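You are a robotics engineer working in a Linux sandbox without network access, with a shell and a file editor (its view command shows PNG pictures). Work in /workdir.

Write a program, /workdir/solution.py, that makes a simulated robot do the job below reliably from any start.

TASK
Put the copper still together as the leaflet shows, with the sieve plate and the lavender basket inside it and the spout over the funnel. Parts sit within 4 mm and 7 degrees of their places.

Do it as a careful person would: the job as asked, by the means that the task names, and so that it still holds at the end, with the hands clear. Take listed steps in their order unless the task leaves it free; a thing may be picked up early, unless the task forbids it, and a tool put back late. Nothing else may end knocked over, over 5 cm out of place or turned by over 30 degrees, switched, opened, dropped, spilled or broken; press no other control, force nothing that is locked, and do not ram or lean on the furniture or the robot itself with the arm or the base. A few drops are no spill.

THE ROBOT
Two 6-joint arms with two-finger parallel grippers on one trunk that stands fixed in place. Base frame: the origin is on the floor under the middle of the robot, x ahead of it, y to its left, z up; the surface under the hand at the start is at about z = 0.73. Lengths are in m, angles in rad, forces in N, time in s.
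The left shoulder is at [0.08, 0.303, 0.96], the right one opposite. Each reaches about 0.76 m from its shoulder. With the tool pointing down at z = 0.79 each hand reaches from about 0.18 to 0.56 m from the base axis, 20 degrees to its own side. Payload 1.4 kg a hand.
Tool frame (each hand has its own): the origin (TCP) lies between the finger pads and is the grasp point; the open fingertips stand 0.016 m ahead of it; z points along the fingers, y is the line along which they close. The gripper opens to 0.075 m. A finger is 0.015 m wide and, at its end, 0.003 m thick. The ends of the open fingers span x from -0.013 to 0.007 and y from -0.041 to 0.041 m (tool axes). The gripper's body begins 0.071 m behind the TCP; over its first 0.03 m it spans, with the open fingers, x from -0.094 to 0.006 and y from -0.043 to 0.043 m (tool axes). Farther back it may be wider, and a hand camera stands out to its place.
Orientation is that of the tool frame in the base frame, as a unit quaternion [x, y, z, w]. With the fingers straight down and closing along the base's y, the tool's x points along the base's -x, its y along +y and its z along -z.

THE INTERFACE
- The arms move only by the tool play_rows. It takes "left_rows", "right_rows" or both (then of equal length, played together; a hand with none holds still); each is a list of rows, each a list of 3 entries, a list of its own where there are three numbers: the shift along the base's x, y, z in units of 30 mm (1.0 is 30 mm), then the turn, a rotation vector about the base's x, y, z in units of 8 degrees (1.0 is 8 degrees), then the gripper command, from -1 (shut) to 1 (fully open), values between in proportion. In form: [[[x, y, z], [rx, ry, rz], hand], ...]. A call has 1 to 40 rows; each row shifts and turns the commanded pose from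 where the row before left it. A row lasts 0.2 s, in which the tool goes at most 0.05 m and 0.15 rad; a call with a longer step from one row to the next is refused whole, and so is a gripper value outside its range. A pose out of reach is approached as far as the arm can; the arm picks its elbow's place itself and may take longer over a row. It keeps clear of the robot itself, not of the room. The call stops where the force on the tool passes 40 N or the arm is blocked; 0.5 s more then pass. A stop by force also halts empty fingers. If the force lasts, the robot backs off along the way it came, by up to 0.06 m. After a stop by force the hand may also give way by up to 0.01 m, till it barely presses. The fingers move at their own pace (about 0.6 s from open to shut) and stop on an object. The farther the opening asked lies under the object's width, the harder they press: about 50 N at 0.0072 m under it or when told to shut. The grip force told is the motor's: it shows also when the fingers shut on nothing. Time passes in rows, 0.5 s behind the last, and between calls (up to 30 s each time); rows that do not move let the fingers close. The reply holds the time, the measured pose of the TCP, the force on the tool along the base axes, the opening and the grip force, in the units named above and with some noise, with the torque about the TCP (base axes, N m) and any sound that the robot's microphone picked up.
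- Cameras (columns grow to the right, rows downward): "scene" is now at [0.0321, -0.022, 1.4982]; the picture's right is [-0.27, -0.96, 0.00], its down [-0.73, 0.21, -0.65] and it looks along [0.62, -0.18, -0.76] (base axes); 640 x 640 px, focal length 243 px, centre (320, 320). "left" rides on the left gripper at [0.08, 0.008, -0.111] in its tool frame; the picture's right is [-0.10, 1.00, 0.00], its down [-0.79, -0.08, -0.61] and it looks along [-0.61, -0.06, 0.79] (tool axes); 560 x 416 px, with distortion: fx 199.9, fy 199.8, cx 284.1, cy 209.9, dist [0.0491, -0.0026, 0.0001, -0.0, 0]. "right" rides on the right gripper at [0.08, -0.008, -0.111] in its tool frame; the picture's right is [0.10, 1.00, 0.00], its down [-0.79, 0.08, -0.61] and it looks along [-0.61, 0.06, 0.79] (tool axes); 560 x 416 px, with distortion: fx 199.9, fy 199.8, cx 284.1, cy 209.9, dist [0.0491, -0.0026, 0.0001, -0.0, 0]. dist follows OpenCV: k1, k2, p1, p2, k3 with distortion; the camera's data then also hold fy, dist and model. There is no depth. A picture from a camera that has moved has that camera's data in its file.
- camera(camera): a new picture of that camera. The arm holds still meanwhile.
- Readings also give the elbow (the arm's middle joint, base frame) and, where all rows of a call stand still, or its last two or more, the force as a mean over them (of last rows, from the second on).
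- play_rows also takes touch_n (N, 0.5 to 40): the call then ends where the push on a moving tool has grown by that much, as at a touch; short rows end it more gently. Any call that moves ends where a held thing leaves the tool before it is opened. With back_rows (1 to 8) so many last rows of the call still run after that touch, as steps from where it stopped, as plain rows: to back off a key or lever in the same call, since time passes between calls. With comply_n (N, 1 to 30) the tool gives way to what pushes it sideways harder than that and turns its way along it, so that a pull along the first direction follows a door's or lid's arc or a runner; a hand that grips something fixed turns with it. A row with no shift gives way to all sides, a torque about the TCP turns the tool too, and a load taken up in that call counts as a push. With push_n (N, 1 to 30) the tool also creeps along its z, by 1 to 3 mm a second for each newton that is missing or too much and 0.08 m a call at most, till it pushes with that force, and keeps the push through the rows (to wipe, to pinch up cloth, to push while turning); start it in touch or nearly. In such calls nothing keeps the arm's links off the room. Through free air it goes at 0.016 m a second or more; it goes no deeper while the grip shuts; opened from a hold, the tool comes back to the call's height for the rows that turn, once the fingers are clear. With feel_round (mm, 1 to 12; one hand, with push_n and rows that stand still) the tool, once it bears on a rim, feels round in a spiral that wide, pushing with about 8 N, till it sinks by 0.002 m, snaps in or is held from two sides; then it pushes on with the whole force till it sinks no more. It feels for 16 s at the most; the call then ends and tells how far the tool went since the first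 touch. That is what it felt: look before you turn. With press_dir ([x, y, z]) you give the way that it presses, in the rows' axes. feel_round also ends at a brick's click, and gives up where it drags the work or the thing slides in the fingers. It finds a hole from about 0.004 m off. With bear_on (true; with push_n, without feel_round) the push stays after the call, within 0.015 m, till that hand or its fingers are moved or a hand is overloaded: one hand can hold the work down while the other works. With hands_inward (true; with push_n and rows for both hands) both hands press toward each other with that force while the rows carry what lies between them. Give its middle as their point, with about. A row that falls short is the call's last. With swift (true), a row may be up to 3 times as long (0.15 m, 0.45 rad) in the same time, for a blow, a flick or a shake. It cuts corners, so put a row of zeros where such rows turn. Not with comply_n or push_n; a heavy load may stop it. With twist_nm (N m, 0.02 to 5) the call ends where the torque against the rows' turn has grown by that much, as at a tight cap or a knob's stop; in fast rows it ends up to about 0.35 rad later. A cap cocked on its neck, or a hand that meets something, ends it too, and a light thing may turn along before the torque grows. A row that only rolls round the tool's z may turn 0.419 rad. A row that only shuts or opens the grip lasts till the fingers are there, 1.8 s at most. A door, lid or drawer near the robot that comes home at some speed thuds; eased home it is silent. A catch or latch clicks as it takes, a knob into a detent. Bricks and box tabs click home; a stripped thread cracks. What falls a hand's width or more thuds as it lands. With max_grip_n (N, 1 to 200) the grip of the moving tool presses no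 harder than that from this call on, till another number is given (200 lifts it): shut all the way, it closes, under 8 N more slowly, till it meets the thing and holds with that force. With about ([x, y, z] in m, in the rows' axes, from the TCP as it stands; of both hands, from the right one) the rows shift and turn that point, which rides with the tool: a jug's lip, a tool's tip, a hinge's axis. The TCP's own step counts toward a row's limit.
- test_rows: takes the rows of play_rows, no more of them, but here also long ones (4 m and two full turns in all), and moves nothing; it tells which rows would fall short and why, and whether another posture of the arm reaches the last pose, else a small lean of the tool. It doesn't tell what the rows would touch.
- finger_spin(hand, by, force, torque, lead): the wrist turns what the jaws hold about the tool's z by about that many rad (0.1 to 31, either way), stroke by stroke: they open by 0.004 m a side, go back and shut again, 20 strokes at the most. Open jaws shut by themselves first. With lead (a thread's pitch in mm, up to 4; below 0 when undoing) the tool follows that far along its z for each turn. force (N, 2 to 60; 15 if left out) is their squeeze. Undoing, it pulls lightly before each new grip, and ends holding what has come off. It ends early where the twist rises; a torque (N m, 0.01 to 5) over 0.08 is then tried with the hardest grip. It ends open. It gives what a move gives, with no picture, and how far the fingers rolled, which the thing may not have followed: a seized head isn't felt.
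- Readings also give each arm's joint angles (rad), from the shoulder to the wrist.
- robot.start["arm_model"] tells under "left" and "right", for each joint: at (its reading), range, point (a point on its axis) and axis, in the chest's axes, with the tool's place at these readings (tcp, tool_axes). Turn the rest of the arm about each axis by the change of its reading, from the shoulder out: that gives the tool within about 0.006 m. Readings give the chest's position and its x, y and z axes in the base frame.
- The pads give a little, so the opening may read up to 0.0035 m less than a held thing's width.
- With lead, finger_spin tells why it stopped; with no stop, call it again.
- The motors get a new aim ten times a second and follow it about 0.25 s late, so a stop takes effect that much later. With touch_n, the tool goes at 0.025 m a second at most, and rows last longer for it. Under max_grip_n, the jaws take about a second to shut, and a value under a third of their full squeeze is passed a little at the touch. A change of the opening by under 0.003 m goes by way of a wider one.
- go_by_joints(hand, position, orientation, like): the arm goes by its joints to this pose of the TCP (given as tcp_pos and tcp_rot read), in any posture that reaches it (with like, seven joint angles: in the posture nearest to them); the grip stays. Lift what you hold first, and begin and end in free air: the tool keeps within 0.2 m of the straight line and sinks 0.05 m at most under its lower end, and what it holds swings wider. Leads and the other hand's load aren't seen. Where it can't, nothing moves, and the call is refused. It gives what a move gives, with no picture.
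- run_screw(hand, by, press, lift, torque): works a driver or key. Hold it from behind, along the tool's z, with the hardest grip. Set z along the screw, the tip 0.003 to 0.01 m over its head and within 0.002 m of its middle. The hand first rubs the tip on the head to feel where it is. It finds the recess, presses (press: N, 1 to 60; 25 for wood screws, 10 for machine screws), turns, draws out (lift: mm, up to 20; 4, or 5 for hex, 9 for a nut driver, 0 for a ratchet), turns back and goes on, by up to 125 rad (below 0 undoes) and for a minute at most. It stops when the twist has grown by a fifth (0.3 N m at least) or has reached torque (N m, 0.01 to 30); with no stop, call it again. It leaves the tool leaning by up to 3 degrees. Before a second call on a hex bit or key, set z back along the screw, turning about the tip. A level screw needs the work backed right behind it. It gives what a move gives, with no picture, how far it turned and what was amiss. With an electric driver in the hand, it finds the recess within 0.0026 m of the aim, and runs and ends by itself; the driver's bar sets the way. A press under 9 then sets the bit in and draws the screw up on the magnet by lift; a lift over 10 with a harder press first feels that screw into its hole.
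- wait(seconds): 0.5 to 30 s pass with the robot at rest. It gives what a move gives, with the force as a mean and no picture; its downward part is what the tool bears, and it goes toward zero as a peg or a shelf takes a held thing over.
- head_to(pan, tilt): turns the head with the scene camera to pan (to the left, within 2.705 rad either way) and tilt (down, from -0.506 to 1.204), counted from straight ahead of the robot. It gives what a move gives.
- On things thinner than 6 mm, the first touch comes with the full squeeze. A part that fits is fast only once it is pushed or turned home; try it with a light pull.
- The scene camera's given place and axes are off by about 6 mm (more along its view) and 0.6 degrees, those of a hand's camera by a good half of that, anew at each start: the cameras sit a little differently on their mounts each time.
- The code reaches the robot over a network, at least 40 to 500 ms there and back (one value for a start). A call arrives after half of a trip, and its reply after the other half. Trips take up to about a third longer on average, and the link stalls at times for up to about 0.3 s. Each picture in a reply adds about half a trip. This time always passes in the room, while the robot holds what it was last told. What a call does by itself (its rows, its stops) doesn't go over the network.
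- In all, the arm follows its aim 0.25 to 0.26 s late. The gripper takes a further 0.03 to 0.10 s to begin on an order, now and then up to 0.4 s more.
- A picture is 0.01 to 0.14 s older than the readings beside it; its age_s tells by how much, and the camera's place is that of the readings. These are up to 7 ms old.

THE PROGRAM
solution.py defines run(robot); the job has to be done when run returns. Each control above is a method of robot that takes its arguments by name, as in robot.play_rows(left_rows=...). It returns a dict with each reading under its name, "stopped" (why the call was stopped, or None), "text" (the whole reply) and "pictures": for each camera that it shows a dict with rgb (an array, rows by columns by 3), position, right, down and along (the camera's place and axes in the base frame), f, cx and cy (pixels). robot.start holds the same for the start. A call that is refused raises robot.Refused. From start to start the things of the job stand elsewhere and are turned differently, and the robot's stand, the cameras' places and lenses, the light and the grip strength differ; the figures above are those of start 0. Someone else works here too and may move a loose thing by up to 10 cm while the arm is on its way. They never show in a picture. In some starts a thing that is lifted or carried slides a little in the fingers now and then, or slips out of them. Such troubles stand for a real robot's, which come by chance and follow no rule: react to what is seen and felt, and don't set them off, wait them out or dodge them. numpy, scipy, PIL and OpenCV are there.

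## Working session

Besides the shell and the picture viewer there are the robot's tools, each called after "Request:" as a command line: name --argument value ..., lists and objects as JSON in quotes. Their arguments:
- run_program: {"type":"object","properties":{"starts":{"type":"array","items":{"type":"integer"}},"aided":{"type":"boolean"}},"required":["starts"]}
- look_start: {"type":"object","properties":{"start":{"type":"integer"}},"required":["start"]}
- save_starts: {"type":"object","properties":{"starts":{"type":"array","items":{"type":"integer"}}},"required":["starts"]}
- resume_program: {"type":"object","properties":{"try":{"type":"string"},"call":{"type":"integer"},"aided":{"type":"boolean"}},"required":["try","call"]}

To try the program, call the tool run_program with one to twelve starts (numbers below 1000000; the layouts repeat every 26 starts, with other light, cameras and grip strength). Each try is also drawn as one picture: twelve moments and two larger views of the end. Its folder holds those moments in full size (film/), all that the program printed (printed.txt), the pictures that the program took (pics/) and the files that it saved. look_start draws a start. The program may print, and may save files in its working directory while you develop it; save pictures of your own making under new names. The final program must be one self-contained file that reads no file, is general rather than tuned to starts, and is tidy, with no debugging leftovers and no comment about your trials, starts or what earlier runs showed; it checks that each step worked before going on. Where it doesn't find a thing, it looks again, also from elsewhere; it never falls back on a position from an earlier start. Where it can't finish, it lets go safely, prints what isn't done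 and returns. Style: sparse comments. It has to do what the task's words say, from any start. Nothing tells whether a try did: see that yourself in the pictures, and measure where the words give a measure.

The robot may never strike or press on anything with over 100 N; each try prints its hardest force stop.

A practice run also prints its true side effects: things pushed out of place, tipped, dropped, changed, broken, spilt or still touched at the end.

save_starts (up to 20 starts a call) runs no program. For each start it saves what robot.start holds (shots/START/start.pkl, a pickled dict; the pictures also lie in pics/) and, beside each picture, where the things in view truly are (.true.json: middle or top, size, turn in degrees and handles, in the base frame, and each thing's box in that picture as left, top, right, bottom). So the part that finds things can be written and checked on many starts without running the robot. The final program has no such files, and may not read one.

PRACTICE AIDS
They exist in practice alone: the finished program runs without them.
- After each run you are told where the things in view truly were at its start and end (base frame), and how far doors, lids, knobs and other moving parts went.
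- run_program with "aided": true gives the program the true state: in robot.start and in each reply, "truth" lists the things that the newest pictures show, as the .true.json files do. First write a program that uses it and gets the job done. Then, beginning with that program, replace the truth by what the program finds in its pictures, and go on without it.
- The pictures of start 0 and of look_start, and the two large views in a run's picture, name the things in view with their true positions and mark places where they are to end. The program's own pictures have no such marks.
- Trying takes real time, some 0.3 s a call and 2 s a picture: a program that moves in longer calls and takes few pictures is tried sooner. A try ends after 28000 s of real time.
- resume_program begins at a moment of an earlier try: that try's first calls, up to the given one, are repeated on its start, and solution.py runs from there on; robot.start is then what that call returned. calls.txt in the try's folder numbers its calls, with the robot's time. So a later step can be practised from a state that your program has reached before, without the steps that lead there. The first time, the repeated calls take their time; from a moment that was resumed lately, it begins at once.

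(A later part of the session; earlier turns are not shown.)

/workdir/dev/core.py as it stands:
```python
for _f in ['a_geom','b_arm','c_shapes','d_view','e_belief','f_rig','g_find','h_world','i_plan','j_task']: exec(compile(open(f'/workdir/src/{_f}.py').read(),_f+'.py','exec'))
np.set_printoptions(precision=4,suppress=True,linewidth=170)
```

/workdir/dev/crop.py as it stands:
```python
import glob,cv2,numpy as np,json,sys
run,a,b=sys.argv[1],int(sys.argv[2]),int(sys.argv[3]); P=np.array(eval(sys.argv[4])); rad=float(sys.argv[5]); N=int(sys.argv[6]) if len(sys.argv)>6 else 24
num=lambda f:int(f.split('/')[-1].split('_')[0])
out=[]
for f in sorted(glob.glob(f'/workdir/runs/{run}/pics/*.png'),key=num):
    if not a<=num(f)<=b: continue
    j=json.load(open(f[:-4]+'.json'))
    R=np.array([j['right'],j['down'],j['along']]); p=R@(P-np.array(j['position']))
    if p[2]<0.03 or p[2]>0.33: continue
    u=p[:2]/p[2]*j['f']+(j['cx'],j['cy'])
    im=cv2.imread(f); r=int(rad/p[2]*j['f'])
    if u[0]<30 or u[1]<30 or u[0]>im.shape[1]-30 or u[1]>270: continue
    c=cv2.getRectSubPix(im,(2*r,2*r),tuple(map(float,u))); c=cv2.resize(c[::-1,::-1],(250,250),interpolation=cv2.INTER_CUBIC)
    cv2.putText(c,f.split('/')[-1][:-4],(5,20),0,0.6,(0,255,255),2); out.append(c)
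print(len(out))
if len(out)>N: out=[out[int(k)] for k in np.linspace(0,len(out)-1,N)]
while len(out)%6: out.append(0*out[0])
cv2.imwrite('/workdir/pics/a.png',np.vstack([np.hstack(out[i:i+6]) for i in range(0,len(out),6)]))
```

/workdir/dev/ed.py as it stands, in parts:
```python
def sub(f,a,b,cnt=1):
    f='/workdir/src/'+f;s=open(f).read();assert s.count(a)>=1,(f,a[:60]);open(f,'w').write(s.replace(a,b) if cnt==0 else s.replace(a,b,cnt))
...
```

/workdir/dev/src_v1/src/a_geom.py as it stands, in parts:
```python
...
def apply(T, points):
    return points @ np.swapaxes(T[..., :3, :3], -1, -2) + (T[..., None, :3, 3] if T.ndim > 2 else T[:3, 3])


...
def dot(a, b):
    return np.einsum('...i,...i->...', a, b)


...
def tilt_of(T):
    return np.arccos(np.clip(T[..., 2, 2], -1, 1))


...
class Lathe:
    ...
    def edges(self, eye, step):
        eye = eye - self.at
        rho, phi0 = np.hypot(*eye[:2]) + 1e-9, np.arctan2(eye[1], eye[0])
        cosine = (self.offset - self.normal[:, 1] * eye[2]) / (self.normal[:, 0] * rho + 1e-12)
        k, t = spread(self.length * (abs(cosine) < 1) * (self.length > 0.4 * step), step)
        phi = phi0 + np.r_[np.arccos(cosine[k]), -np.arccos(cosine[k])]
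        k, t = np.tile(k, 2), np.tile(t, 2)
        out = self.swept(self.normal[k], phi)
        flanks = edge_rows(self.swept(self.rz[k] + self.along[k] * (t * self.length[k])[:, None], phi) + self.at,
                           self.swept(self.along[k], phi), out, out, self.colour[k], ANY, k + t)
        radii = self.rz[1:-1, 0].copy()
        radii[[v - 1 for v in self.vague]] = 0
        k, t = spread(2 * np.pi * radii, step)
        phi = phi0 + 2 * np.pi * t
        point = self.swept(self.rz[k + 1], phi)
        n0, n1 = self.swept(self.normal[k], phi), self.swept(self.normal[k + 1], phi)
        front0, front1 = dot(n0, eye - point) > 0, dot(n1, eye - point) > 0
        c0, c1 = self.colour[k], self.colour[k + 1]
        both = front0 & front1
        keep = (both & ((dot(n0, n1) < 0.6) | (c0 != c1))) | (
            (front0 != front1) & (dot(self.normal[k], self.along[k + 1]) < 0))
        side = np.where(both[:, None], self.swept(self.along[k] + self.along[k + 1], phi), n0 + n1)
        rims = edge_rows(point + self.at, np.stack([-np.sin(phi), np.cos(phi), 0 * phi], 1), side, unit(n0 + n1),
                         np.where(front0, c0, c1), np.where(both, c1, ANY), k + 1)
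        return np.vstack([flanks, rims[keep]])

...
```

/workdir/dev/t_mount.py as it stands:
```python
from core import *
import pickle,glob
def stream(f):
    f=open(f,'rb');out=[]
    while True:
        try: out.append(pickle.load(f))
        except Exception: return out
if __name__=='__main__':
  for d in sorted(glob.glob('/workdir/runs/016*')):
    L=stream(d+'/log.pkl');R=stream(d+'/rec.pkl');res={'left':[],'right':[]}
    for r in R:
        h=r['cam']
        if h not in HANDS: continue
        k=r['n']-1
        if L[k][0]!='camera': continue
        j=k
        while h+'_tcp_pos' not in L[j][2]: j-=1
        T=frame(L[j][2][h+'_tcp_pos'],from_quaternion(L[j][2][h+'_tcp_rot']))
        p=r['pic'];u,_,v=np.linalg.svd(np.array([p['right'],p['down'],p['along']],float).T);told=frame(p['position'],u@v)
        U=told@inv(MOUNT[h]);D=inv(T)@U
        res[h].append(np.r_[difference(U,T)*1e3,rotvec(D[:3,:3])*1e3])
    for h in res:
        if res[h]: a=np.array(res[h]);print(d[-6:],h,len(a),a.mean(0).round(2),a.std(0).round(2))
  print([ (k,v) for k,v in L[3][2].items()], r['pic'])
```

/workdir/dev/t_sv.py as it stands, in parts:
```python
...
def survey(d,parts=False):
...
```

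View /workdir/pics/a.png

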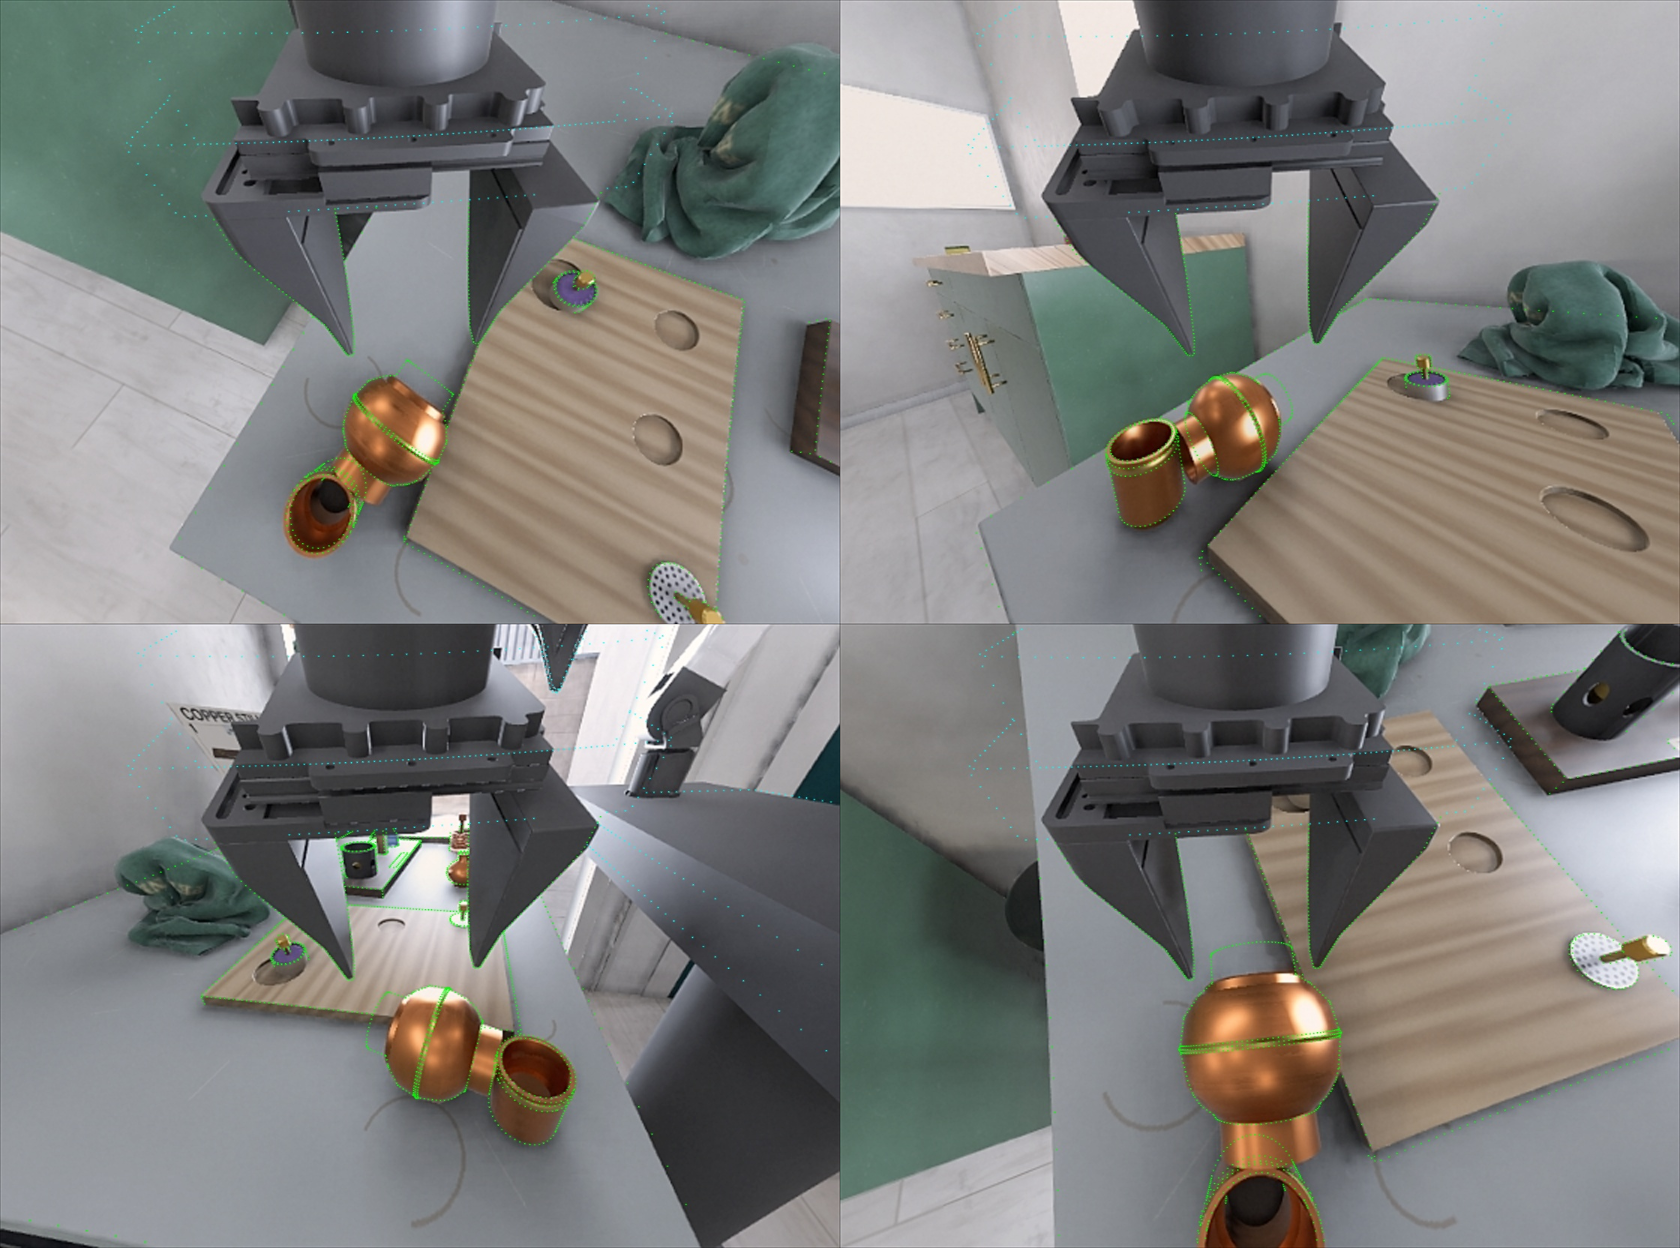

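```bash
cd /workdir; python dev/crop.py 029_start60 0 140 "(.36,-.408,.769)" 0.07 18; cp pics/a.png pics/b.png; cd dev; awk '$1>=105 && $1<=260' ../runs/029_start61/notes.txt | grep -v inspect | cut -c1-150 | head -42; python z.py 029_start61 burner 40 107 109 117 135 153 173
```

```text
15
105 pillar   fault 0.43
105 burner   plan left c22.1 lean 14 30 relay t90
110 burner   fault 112.04
113 burner   hover     e-0.2 -2.1 46.8 r0.7 F0 -0 0 w48 | burn 0.38/64 | abs t131 b-t -1.4 -4.4 0.4 t134.9
118 burner   at grasp  e0.9 2.3 7.7 r0.5 F-0 0 0 w48 | burn 0.34/72 | abs t131 b-t -2.5 -6.4 -0.2 t135.2
118 base     SETBACK the burner is not where it was
123 burner   fault 112.03
123 burner   plan left c22.6 lean 16 30 relay t90
127 burner   fault 112.03
130 burner   hover     e1.4 -0.7 45.8 r1.5 F1 -0 1 w48 | burn 0.36/66 | abs t131 b-t -2.1 -6.9 1.1 t137.3
136 burner   at grasp  e-0.2 0.3 6.9 r3.0 F1 0 0 w48 | burn 0.32/74 | abs t131 b-t -2.4 -7.0 0.7 t136.6
136 base     SETBACK the burner is not where it was
141 burner   fault 111.95
141 burner   plan left c24.2 lean 23 30 relay t90
145 burner   fault 111.59
148 burner   hover     e1.8 1.2 51.6 r2.3 F0 1 0 w48 | burn 0.32/62 | abs t131 b-t -4.0 -8.1 3.2 t139.3
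154 burner   at grasp  e0.6 -0.2 5.8 r0.7 F-0 -1 1 w48 | burn 0.17/76 | abs t131 b-t -5.0 -7.6 3.5 t139.4
154 base     SETBACK the burner is not where it was
159 burner   fault 111.56
159 burner   plan left c24.0 lean 24 30 relay t90
165 burner   fault 111.68
168 burner   hover     e1.7 -2.2 44.4 r1.2 F0 -0 -0 w48 | burn 0.28/63 | abs t131 b-t -4.4 -8.4 1.4 t144.6
174 burner   at grasp  e-1.6 1.5 5.6 r0.8 F0 1 -0 w48 | burn 0.13/74 | abs t131 b-t -4.8 -9.2 1.4 t144.8
174 base     SETBACK the burner is not where it was
179 burner   fault 111.50
179 burner   plan left c24.7 lean 31 30 relay t90
183 burner   fault 111.58
186 burner   hover     e-0.4 0.2 48.2 r2.9 F-0 1 0 w48 | burn 0.42/59 | abs t131 b-t -2.8 -8.3 1.4 t146.7
192 burner   at grasp  e1.1 0.7 4.4 r4.2 F0 1 0 w48 | burn 0.41/77 | abs t131 b-t -3.0 -8.8 2.7 t146.7
194 burner   shut 30.9 of 30.0 e0.1 0.8 0.0 r3.0
196 burner   slide? 0.44 -> 0.51 [ -0.9   0.2  -4.1  27.9 -21.5  -7.2] F-0 -0 -1 w29
197 burner   lifted    F-0 -0 -1 w29 | burn 0.73/48 | abs t134 b-t 1.0 -1.5 -2.6 t168.9
199 burner   over      e4.3 0.2 27.6 r2.2 F-0 -1 -1 w29 | burn 0.69/47 | abs t176 b-t -0.7 -2.6 -0.7 t148.5
201 burner   near      e1.4 -0.5 20.4 r1.5 F-1 -1 -0 w29 | burn 0.67/46 | abs t177 b-t -0.5 -2.4 0.1 t146.7
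205 burner   aligned   e-0.4 2.1 3.0 r0.5 F1 -1 -1 w29
206 burner   pressed gap 1.2 of 0.0 1.2/2.1 F0 0 2 w29
210 burner   left      F0 1 0 w51 | burn 0.68/54 | abs t180 b-t 2.3 -2.5 -3.7 t137.8
212 burner   fault 111.91
212 burner   plan left c25.4 lean 29 20 relay t90
216 burner   fault 112.03
219 burner   hover     e-0.1 0.9 50.0 r2.8 F0 -0 -0 w48 | burn 0.24/67 | abs t180 b-t -0.5 -2.2 0.3 t137.4
225 burner   at grasp  e0.1 -0.0 4.3 r2.5 F-1 0 1 w48 | burn 0.24/90 | abs t180 b-t -1.0 -2.8 1.5 t135.9Traceback (most recent call last):
  File "/workdir/dev/z.py", line 21, in <module>
    sheet('/workdir/pics/a.png',ims,4)
    ~~~~~^^^^^^^^^^^^^^^^^^^^^^^^^^^^^
  File "/workdir/dev/show.py", line 17, in sheet
    H=max(i.shape[0] for i in ims);W=max(i.shape[1] for i in ims)
ValueError: max() iterable argument is empty
```

View /workdir/pics/b.png

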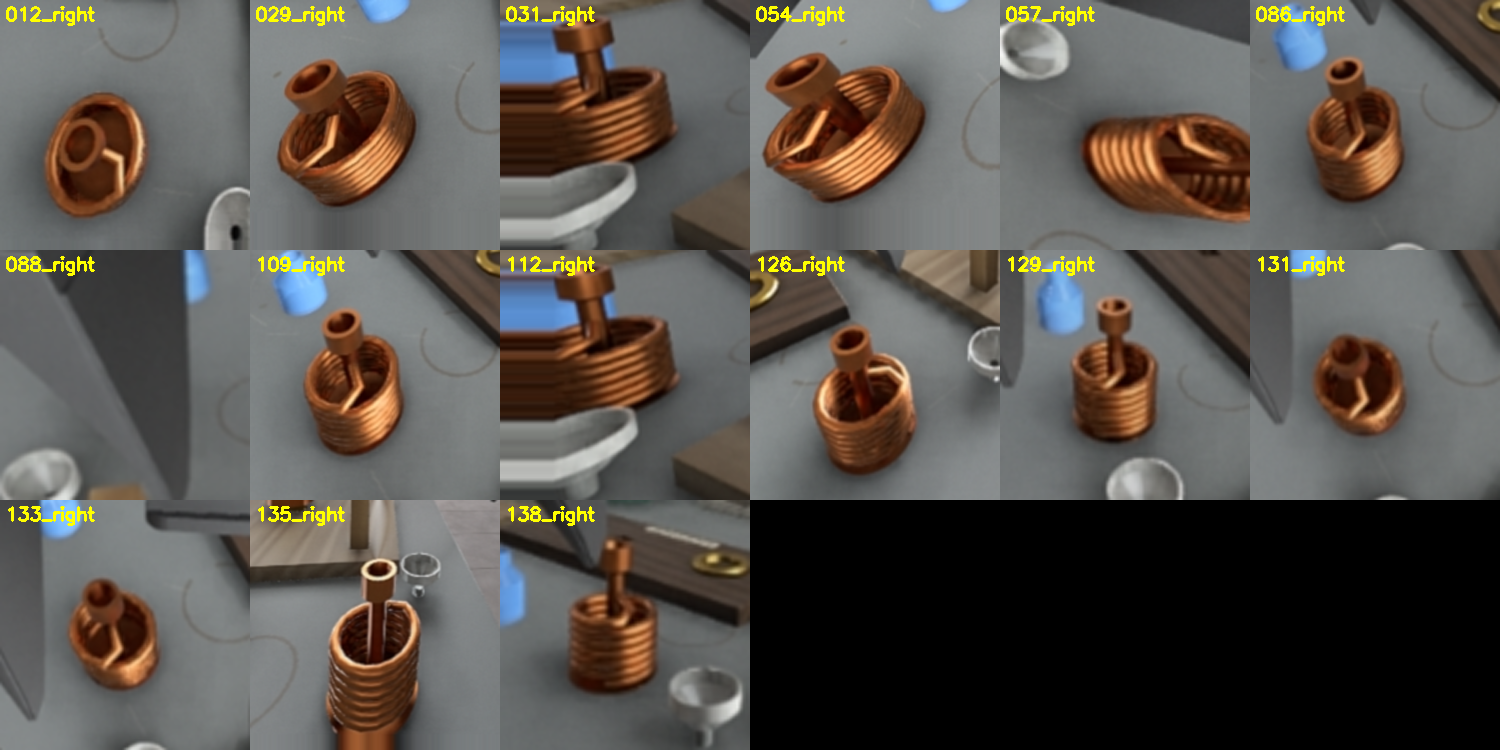

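View /workdir/pics/a.png

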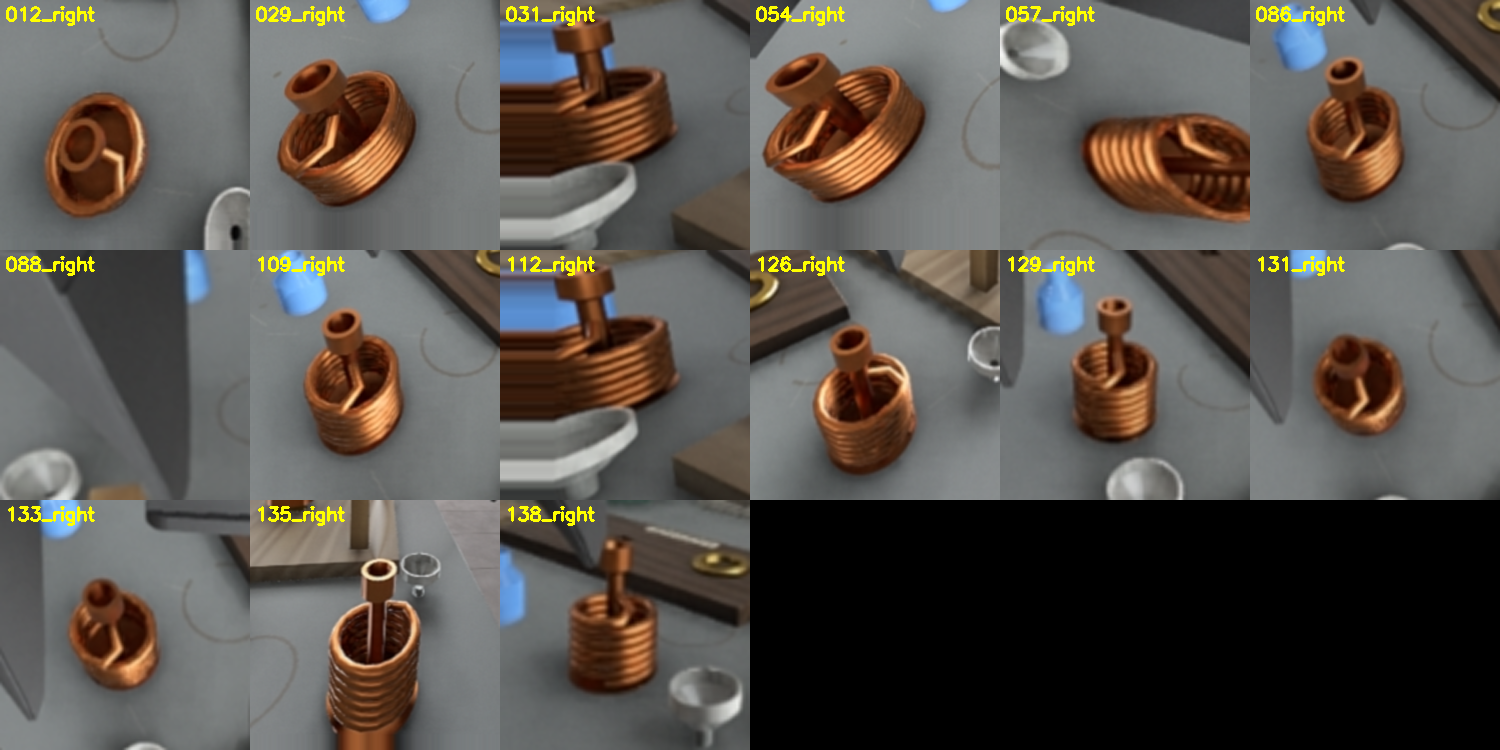

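```bash
cd /workdir/dev; python - <<'E'
from spy import *
from t_mount import stream
R=list(stream('/workdir/runs/029_start60/rec.pkl'))
for r in (R[0],R[-1]):
    print(r['n'],{n:(apply(T,SHAPES[n].centre)[:2].round(3).tolist(),round(tilt_of(T)/DEG)) for n,T in r['things'].items() if n in PARTS})
E
grep -E "LOST|found|plan" ../runs/029_start60/notes.txt | head -30; cat t_sv5.py | head -60; grep -E "^1(0[5-9]|1[0-9]) " ../runs/029_start61/notes.txt | cut -c1-140
```

```text
56 {'swan': ([0.593, -0.608], 0), 'helmet': ([0.354, -0.191], 0), 'stove': ([0.561, 0.098], 0), 'pillar': ([0.377, -0.538], 0), 'flask': ([0.387, -0.296], 0), 'basket': ([0.442, 0.094], 0), 'thermometer': ([0.324, -0.481], 0), 'sieve': ([0.349, -0.023], 0), 'boiler': ([0.578, 0.012], 0), 'funnel': ([0.629, -0.853], 42), 'column': ([0.358, -0.407], 0), 'burner': ([0.411, -0.039], 0), 'bucket': ([0.455, -0.643], 0)}
337 {'swan': ([0.593, -0.609], 0), 'helmet': ([0.354, -0.19], 0), 'stove': ([0.561, 0.098], 0), 'pillar': ([0.377, -0.538], 0), 'flask': ([0.565, -0.232], 1), 'basket': ([0.442, 0.095], 0), 'sieve': ([0.349, -0.023], 0), 'boiler': ([0.579, 0.012], 0), 'column': ([0.357, -0.406], 0), 'burner': ([0.411, -0.038], 0), 'bucket': ([0.455, -0.643], 0), 'funnel': ([0.779, -0.813], 73), 'thermometer': ([0.478, -0.724], 0)}
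 35 coil     found {} 
 35 base     SETBACK not found: coil
 55 coil     found {} 
 55 base     SETBACK not found: coil
 58 funnel   LOST     
 61 funnel   found {'funnel': [0.43, 0.48, 0.47]}
 81 coil     found {} 
 81 base     SETBACK not found: coil
101 coil     found {} 
101 base     SETBACK not found: coil
107 thermometer LOST     
113 coil     found {'thermometer': [0.52, 0.53, 0.53]}
134 coil     found {} 
134 base     SETBACK not found: coil
154 coil     found {} 
154 base     SETBACK not found: coil
174 coil     found {} 
174 base     SETBACK not found: coil
193 coil     found {} 
193 base     SETBACK not found: coil
213 coil     found {} 
213 base     SETBACK not found: coil
233 coil     found {} 
233 base     SETBACK not found: coil
253 coil     found {} 
253 base     SETBACK not found: coil
273 coil     found {} 
273 base     SETBACK not found: coil
292 coil     found {'coil': [0.36, 0.42, 0.38]}
292 flask    plan right c3.5 lean 30 30 True
"""first lock of each hand with the head camera made wrong on purpose"""
from t_sv import *
import time
core.DEBUG=False
TR=pickle.load(open('truths.pkl','rb'));rng=np.random.default_rng(1);ok=[];t0=time.time()
for run in sys.argv[2:]:
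    f='/tmp/sv5_%s.pkl'%run
    if not os.path.exists(f):
        b,views=survey('/workdir/runs/'+run);B=b.belief;tr=TR[b.rig.robot.layout]
        G=flat(*truth_pose(tr['base'])[:3,3],yaw_of(truth_pose(tr['base'])))@inv(flat(*B.pose['base'][:3,3],yaw_of(B.pose['base'])))
        pickle.dump((views,dict(B.pose),G),open(f,'wb'))
    views,pose,G=pickle.load(open(f,'rb'));rel=[inv(v.pose)@pose['base'] for v in views];cl=[clar(v.seen) for v in views];sc=views[0].pose;o=''
    kr=next(k for k,v in enumerate(views) if v.name=='right')
    for k in (1,1,1,kr):
        W=World();B=W.belief;a=rng.uniform(0,6.3);S=flat(*float(sys.argv[1])*MM*np.array([np.cos(a),np.sin(a)]),0,0)@G
        for n,T in pose.items(): B.put(n,S@T,W.doubt(n,T))
        views[0].told=S@sc
        W.review([views[0],views[k]]);v=views[k]
        e=np.linalg.norm(difference(v.pose@rel[k],B.pose['base'])*[1,1,1,.1,.1,.1])*1e3;ok.append(e<6)
        o+=' | e%.0f c%.2f/%.2f%s'%(e,clar(v.seen),cl[k],' BAD'*int(e>=6))
    print(run,o,flush=True)
print(np.mean(ok),time.time()-t0)
105 pillar   inspect   F-0 -0 1 w39 | pill 0.63/89 base 0.74/177 | true 32 -15 32 t0 b-t -0.5 -0.6 -0.1 t0.4
105 pillar   fault 0.43
105 burner   plan left c22.1 lean 14 30 relay t90
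108 burner   inspect   F-1 0 0 w48 | burn 0.65/47 base 0.73/74 | abs t131 b-t -4.0 -6.7 2.7 t132.2
110 burner   inspect   F1 2 0 w48 | burn 0.66/46 | abs t131 b-t -3.0 -6.3 0.6 t134.4
110 burner   fault 112.04
113 burner   hover     e-0.2 -2.1 46.8 r0.7 F0 -0 0 w48 | burn 0.38/64 | abs t131 b-t -1.4 -4.4 0.4 t134.9
118 burner   at grasp  e0.9 2.3 7.7 r0.5 F-0 0 0 w48 | burn 0.34/72 | abs t131 b-t -2.5 -6.4 -0.2 t135.2
118 base     SETBACK the burner is not where it was
```

```bash
cd /workdir/dev; cat t_sv.py; cat t_sv2.py; cat shapes0.py | grep -A12 "def truth_pose"; python - <<'E'
from spy import *
from t_mount import stream
R=list(stream('/workdir/runs/029_start64/rec.pkl'))
print([r for r in R if r['n']==405][0]['truth']['boiler'])
E
ls runsA runsB; cat runsA | head -3; cat core.py; cat ed.py
```

```text
"""surveys again from recorded pictures"""
from replay import *
import core;core.DEBUG=True
import sys
class R2(Replay):
    class Refused(Exception):pass
def survey(d,parts=False):
    rb=R2(d);rb.P=sorted(rb.P,key=lambda f:int(f.split('/')[-1].split('_')[0]));b=Builder(rb);W=b.world;views=[];b.note=lambda *a:0
    while 1:
        n,k,r=rb.L[rb.k]
        if n!='camera': b.rig.take(getattr(rb,n)());continue
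        v=b.rig.photo(k['camera']);views.append(v)
        if len(views)==1:
            v.fixed=v.blockers=W.robot_layout(v);c=[Clues(v)];W.find_fixtures(c);W.find_boards(c);W.find_cloth(c)
        elif v.name=='scene': break
    W.review(views);b.first=[v.seen for v in views];W.review(views);clues=[Clues(v) for v in views];W.find_fixtures(clues);W.refit_leaflet(clues);W.find_boards(clues);W.review(views)
    if parts: W.find_cloth(clues);W.find_parts(list(PARTS),clues);W.review(views)
    return b,views
def clar(seen):
    s=np.array([v for n,v in seen.items() if ':' not in n]).reshape(-1,2);return s[:,0]@s[:,1]/(s[:,1].sum()+1e-9)
if __name__=='__main__':
    TR=pickle.load(open('truths.pkl','rb'));out=[]
    for d in sys.argv[2:]:
        try: b,views=survey('/workdir/runs/'+d)
        except Exception as e: print(d,repr(e));continue
        B=b.belief;tr=TR[b.rig.robot.layout];g=np.mean([B.pose[n][:3,3]-truth_pose(tr[n])[:3,3] for n in ('base',)],0)
        out.append((d,g,{h:B.error[h].copy() for h in HANDS}))
        print(d,'gauge',(g[:2]*1e3).round(0),'last %.2f/%.2f'%(np.mean([clar(v.seen) for v in views]),min(clar(v.seen) for v in views if v.seen)),' '.join('%s %.2f'%(n[:3],sum(v.seen[n][0]*v.seen[n][1] for v in views if n in v.seen)/(sum(v.seen[n][1] for v in views if n in v.seen)+1e-9)) for n in ('table','leaflet')),*['%s %.2f %s'%(h[0],np.mean([v.seen[h+':%d'%k][0] for v in views if v.name==h for k in (1,-1)]),(B.error[h][LENS]*([1e3]*3+[57]*3)).round(1)) for h in HANDS],*[' | Z%s S%s%s'%((e[ZEROS]/DEG).round(1),(e[STAND][:3]*1e3).round(0),(e[STAND][3:5]/DEG).round(1)) for e in ()],flush=True)
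    pickle.dump(out,open(sys.argv[1],'wb'))
from t_sv import *
TR=pickle.load(open('truths.pkl','rb'));lay=int(sys.argv[1].split('start')[1])%26;tr=TR[lay]
ob=World.observe
def observe(s,v):
    e=lambda:{n[:4]:(difference(s.belief.pose[n],truth_pose(tr[n]))[[0,1,5]]*[1e3,1e3,57]).round(0).tolist() for n in ('base',) if n in s.belief.pose}
    e0=e();ob(s,v);print(v.name,'%.2f'%clar(v.seen),{k[:6]:'%.2f/%d'%x for k,x in v.seen.items() if ':' not in k},e0,e())
World.observe=observe
survey('/workdir/runs/'+sys.argv[1])
def truth_pose(t):
    n=NAMES[t['name']];c=np.array([0,0,t['size'][2]/2])
    if n=='bucket': c[0]=.047-.0285
    R=turns(2,t['yaw']*DEG)@turns(1,t['tilt']*DEG)
    return frame(np.array(t['centre'])-R@c,R)
{'name': 'copper boiler', 'centre': [0.345, 0.149, 0.765], 'size': [0.074, 0.074, 0.07], 'yaw': -103.0, 'tilt': 94, 'foot_top_z': [0.718, 0.813]}
runsA
runsB
019_start0 019_start1 019_start12 019_start13 019_start14 019_start3 019_start8 019_start9 022_start11 022_start15 022_start17 024_start10 024_start16
 027_start33 027_start36 027_start28 027_start41for _f in ['a_geom','b_arm','c_shapes','d_view','e_belief','f_rig','g_find','h_world','i_plan','j_task']: exec(compile(open(f'/workdir/src/{_f}.py').read(),_f+'.py','exec'))
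np.set_printoptions(precision=4,suppress=True,linewidth=170)
def sub(f,a,b,cnt=1):
    f='/workdir/src/'+f;s=open(f).read();assert s.count(a)>=1,(f,a[:60]);open(f,'w').write(s.replace(a,b) if cnt==0 else s.replace(a,b,cnt))
def between(f,a,b,new):
    f='/workdir/src/'+f;s=open(f).read();i=s.index(a);j=s.index(b,i) if b else len(s);open(f,'w').write(s[:i]+new+s[j:])
J,W,P,V,B,F,R='j_task.py','h_world.py','i_plan.py','d_view.py','e_belief.py','g_find.py','f_rig.py'
```

```bash
cd /workdir/dev; python z.py 029_start61 burner 36 108 110 113 118 130 210 216 219; sed -n 20,50p ../src/c_shapes.py
```

```text
    'burner': Part('base', (-85, 0, 16), 0, [(1, 17.5, 30)],
                   Lathe([(0, 0, BRASS), (14, 0), (15, 1), (15, 17.5), (12, 20.7), (7, 22), (7, 26), (2.8, 26, WHITE),
                          (2.8, 31), (0, 31)])),
    'funnel': Part('flask', (0, 0, 36), 0, [(21.6, 30, 34)],
                   Lathe([(2.5, 0, WHITE), (4.3, 0), (4.3, 9.4), (17, 21.6), (17, 30), (15.2, 30), (15.2, 23),
                          (2.5, 10.9), (2.5, 0.01)])),
    'stove': Part('base', (-85, 0, 16), 0, [(26, 48, 58)],
                  Lathe([(26.5, 0, BLACK), (29, 0), (29, 48), (26.5, 48), (26.5, 0.01)])),
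    'bucket': Part('pillar', (0, 0, 68), 1, [(32, 69, 56.6)],
                   Lathe([(0, 10, COPPER), (28.3, 10), (28.3, 68.7), (27.5, 70), (26.2, 70), (25.8, 68), (25.8, 12.5),
                          (0, 12.5)], vague=[6]),
                   box((-19, 19), (-19, 19), (0, 10), BRASS),
                   Tube([(28, 0, 20), (59.5, 0, 19), (62, 0, 16.5), (62, 0, 9)], 3, BRASS)),
    'boiler': Part('stove', (0, 0, 42), 0, [(56, 70, 42)],
                   Lathe([(0, 0, COPPER), (23, 0), (23.8, 1.4), (29.1, 5.7), (31.7, 9.5), (33.6, 14.3),
                          (36.7, 26.7, BRASS), (37.4, 28), (36.7, 29.3, COPPER), (34.9, 41.3), (27.5, 51), (21, 56),
                          (21, 70), (18.6, 70), (18.6, 56), (0, 56)], vague=[13, 14])),
    'coil': Part('bucket', (0, 0, 12.5), 0, [(65, 78, 18), (20, 42, 48)],
                 Lathe([(0, 0, COPPER), (23.6, 0), (24.9, 1.2), (24.9, 3), (24, 4), (24, 42), (18, 42), (18, 3),
                        (4.3, 3), (4.3, 65), (9, 65), (9, 78), (6.6, 78), (5.2, 75), (5.2, 68), (0, 68)],
                       vague=[4, 5, 6, 7, 8])),
    'sieve': Part('boiler', (0, 0, 53.5), 0, [(16.4, 26, 12)],
                  Lathe([(0, 0, STEEL), (17, 0), (17, 2), (2.4, 2, BRASS), (2.4, 16.4), (6, 16.4), (6, 25.5), (5, 26.5),
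                         (0, 26.5)])),
    'column': Part('boiler', (0, 0, 62), 0, [(22, 52, 42)],
                   Lathe([(13, 0, COPPER), (16.8, 0), (16.8, 8), (21, 8), (21, 43.5, BRASS), (21.6, 45), (21.6, 47.3),
                          (21, 48.7, COPPER), (21, 52), (18.6, 52), (18.6, 25), (13, 25), (13, 0.01)], vague=[10, 11])),
    'basket': Part('column', (0, 0, 24), 0, [(28, 37.5, 12), (1, 16, 34.4)],
                   Lathe([(0, 0, ANY), (16, 0), (17.2, 1.1), (17.2, 16), (15.8, 15.8, PURPLE), (2.4, 15.2, ANY),
                          (2.4, 28, BRASS), (6, 28), (6, 37), (5, 38), (0, 38)], vague=[5])),
    'helmet': Part('column', (0, 0, 44), 0, [(46, 56, 18)],
```

View /workdir/pics/a.png

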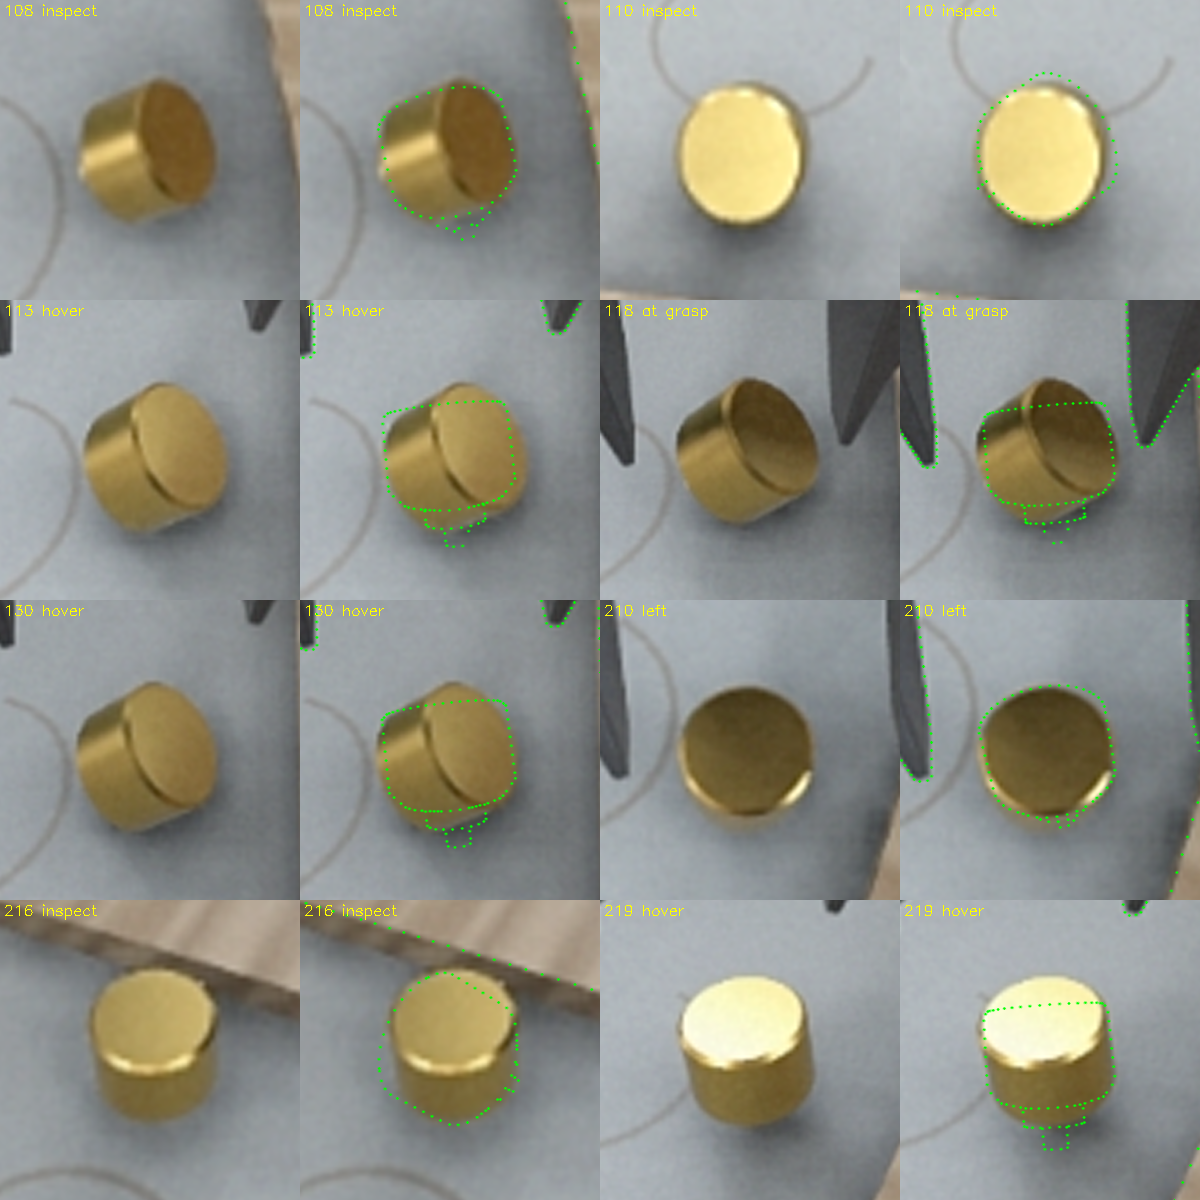

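```bash
cd /workdir/dev; python - <<'E'
from ed import *
sub('a_geom.py',"keep = (both & ((dot(n0, n1) < 0.6) | (c0 != c1))) | (","keep = (both & ((dot(n0, n1) < 0.6) | (c0 != c1) | (k == 0))) | (")
E
cat replay.py; cat > t_c1.py <<'E'
"""cache surveys up to the part search"""
from t_sv import *
core.DEBUG=False
os.makedirs('/tmp/sv',exist_ok=True)
for run in sys.argv[1:]:
    try: b,views=survey('/workdir/runs/'+run)
    except Exception as e: print(run,repr(e));continue
    pickle.dump((views,vars(b.belief),b.rig.robot.layout),open('/tmp/sv/%s.pkl'%run,'wb'))
E
export OMP_NUM_THREADS=1 OPENBLAS_NUM_THREADS=1
ALL="$(cat runsA runsB | tr '\n' ' ') $(cd ../runs; ls -d 029*)"; echo $ALL | tr ' ' '\n' | sort -u > runsAll; wc -l runsAll
time (xargs -a runsAll -n 6 -P 2 python t_c1.py | grep -v relock); ls /tmp/sv | wc -l; du -sh /tmp/sv
```

```text
from spy import *
from t_mount import stream
import glob,json,os
class Replay:
    def __init__(s,d):
        s.L=stream(d+'/log.pkl');s.P=sorted(f for f in glob.glob(d+'/pics/*.png') if '/000_' not in f);s.k=0;s.p=0
        n=int(d.split('start')[1]);s.start=pickle.load(open(d+'/start.pkl' if os.path.exists(d+'/start.pkl') else f'/workdir/shots/{n}/start.pkl','rb'));s.layout=n%26
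    def __getattr__(s,n):
        def f(**k):
            name,args,r=s.L[s.k];s.k+=1;r=dict(r);assert name==n,(name,n,s.k)
            if n=='camera':
                f=s.P[s.p];s.p+=1;j=json.load(open(f[:-3]+'json'));j['rgb']=cv2.imread(f)[...,::-1];r['pictures']={k['camera']:j}
            return r
        return f
def surveyed(d):
    b=Builder(Replay(d));keep={}
    f=b.world.find_parts
    def g(names,clues): keep['clues']=clues;keep['stage']=pickle.dumps(b.belief);f(names,clues)
    b.world.find_parts=g;b.survey();b.world.find_parts=f;return b,keep
if __name__=='__main__':
    import sys
    TR=pickle.load(open('truths.pkl','rb'))
    for d in sorted(glob.glob('/workdir/runs/'+sys.argv[1])):
        b,keep=surveyed(d);B=b.belief;tr=TR[b.rig.robot.layout];G=B.pose['base']@inv(truth_pose(tr['base']));out=d[-10:]
        for n in PARTS:
            if n not in B.pose: out+=' | %s T%d MISSING'%(n,tr[n]['tilt']);continue
            T=B.pose[n];U=G@truth_pose(tr[n]);sh=SHAPES[n]
            e=norm(apply(T,sh.centre)-apply(U,sh.centre))*1e3 if not tr[n]['tilt'] or n!='bucket' else norm(apply(T,sh.centre)-apply(G,np.array(tr[n]['centre'])))*1e3
            a=tilt_of(T)/DEG;y=wrap(yaw_of(T)-yaw_of(U),2*np.pi/max(PARTS[n].ways,1))/DEG*(PARTS[n].ways>0 and not tr[n]['tilt'])
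            if e>6 or abs(a-tr[n]['tilt'])>3 or abs(y)>4 or b.world.log[n][2]<.5: out+=' | %s e%.0f t%.0f/%d y%.0f s%.2f %.2f'%(n,e,a,tr[n]['tilt'],y,*b.world.log[n][:2])
        print(out,flush=True)
45 runsAll
027_start41024_start18 FileNotFoundError(2, 'No such file or directory')
44
534M	/tmp/sv
real	8m37.030s
user	15m57.712s
sys	0m16.740s
```

```bash
cd /workdir; ls; wc -l src/*; ls dev; ls runs | tail -30
```

```text
dev
lay.py
pics
runs
shots
solution.py
src
start0
   345 src/a_geom.py
    79 src/b_arm.py
   116 src/c_shapes.py
   173 src/d_view.py
   266 src/e_belief.py
    78 src/f_rig.py
   149 src/g_find.py
   445 src/h_world.py
   333 src/i_plan.py
   603 src/j_task.py
  2587 total
__pycache__
arm3.py
cal1.py
calib0.py
cls.py
colours.pkl
colours.py
core.py
crop.py
crops.py
data.py
dg.py
ed.py
errfit.py
errfit2.py
errfit3.py
ex.py
final_v1.py
fit1.pkl
fitfinger.py
fitshape.py
gr.py
info1.pkl
kin0.py
lag.py
lg.py
m.py
meas_026_start2.pkl
meas_026_start7.pkl
mk.py
mkworlds.py
mont.py
mont2.py
ov.py
ov2.py
replay.py
room.py
room2.py
room3.py
room4.py
runsA
runsAll
runsB
sfm.py
shapes0.py
sheet.py
show.py
snap_026_start7_303.pkl
snap_026_start7_305.pkl
snap_026_start7_307.pkl
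snap_026_start7_329.pkl
snap_026_start7_371.pkl
snap_026_start7_421.pkl
spy.py
src_v1
src_v2
src_v3
src_v4
src_v5
src_v6
src_v7
st.py
st2.py
stub.py
sw.pkl
sw2.pkl
t_att.py
t_b2.py
t_big.py
t_bt.py
t_c1.py
t_cam.py
t_clar.py
t_creep.py
t_drift.py
t_e.py
t_fall.py
t_g.py
t_id.py
t_ins.py
t_lens.py
t_log.py
t_meas.py
t_mount.py
t_p8.py
t_p9.py
t_pf.py
t_pf1.py
t_plan.py
t_plan2.py
t_plan3.py
t_press.py
t_ref.py
t_rl.py
t_route.py
t_rp.py
t_seed.py
t_slide.py
t_small.py
t_small0.py
t_sup.py
t_sv.py
t_sv2.py
t_sv3.py
t_sv4.py
t_sv5.py
t_sw.py
t_sw2.py
t_sw3.py
t_sw4.py
t_sw5.py
t_sw6.py
t_th.py
t_zoom.py
th.pkl
truths.pkl
vs.py
worlds
wr.py
x_fine.py
x_fric.py
x_spiral.py
z.py
z2.py
026_start6
026_start7
027_start28
027_start29
027_start33
027_start34
027_start36
027_start41
027_start43
027_start45
028_start52
028_start53
028_start54
028_start55
028_start56
028_start57
028_start58
028_start59
029_start59
029_start60
029_start61
029_start62
029_start63
029_start64
029_start65
029_start66
029_start67
029_start68
029_start69
029_start70
```

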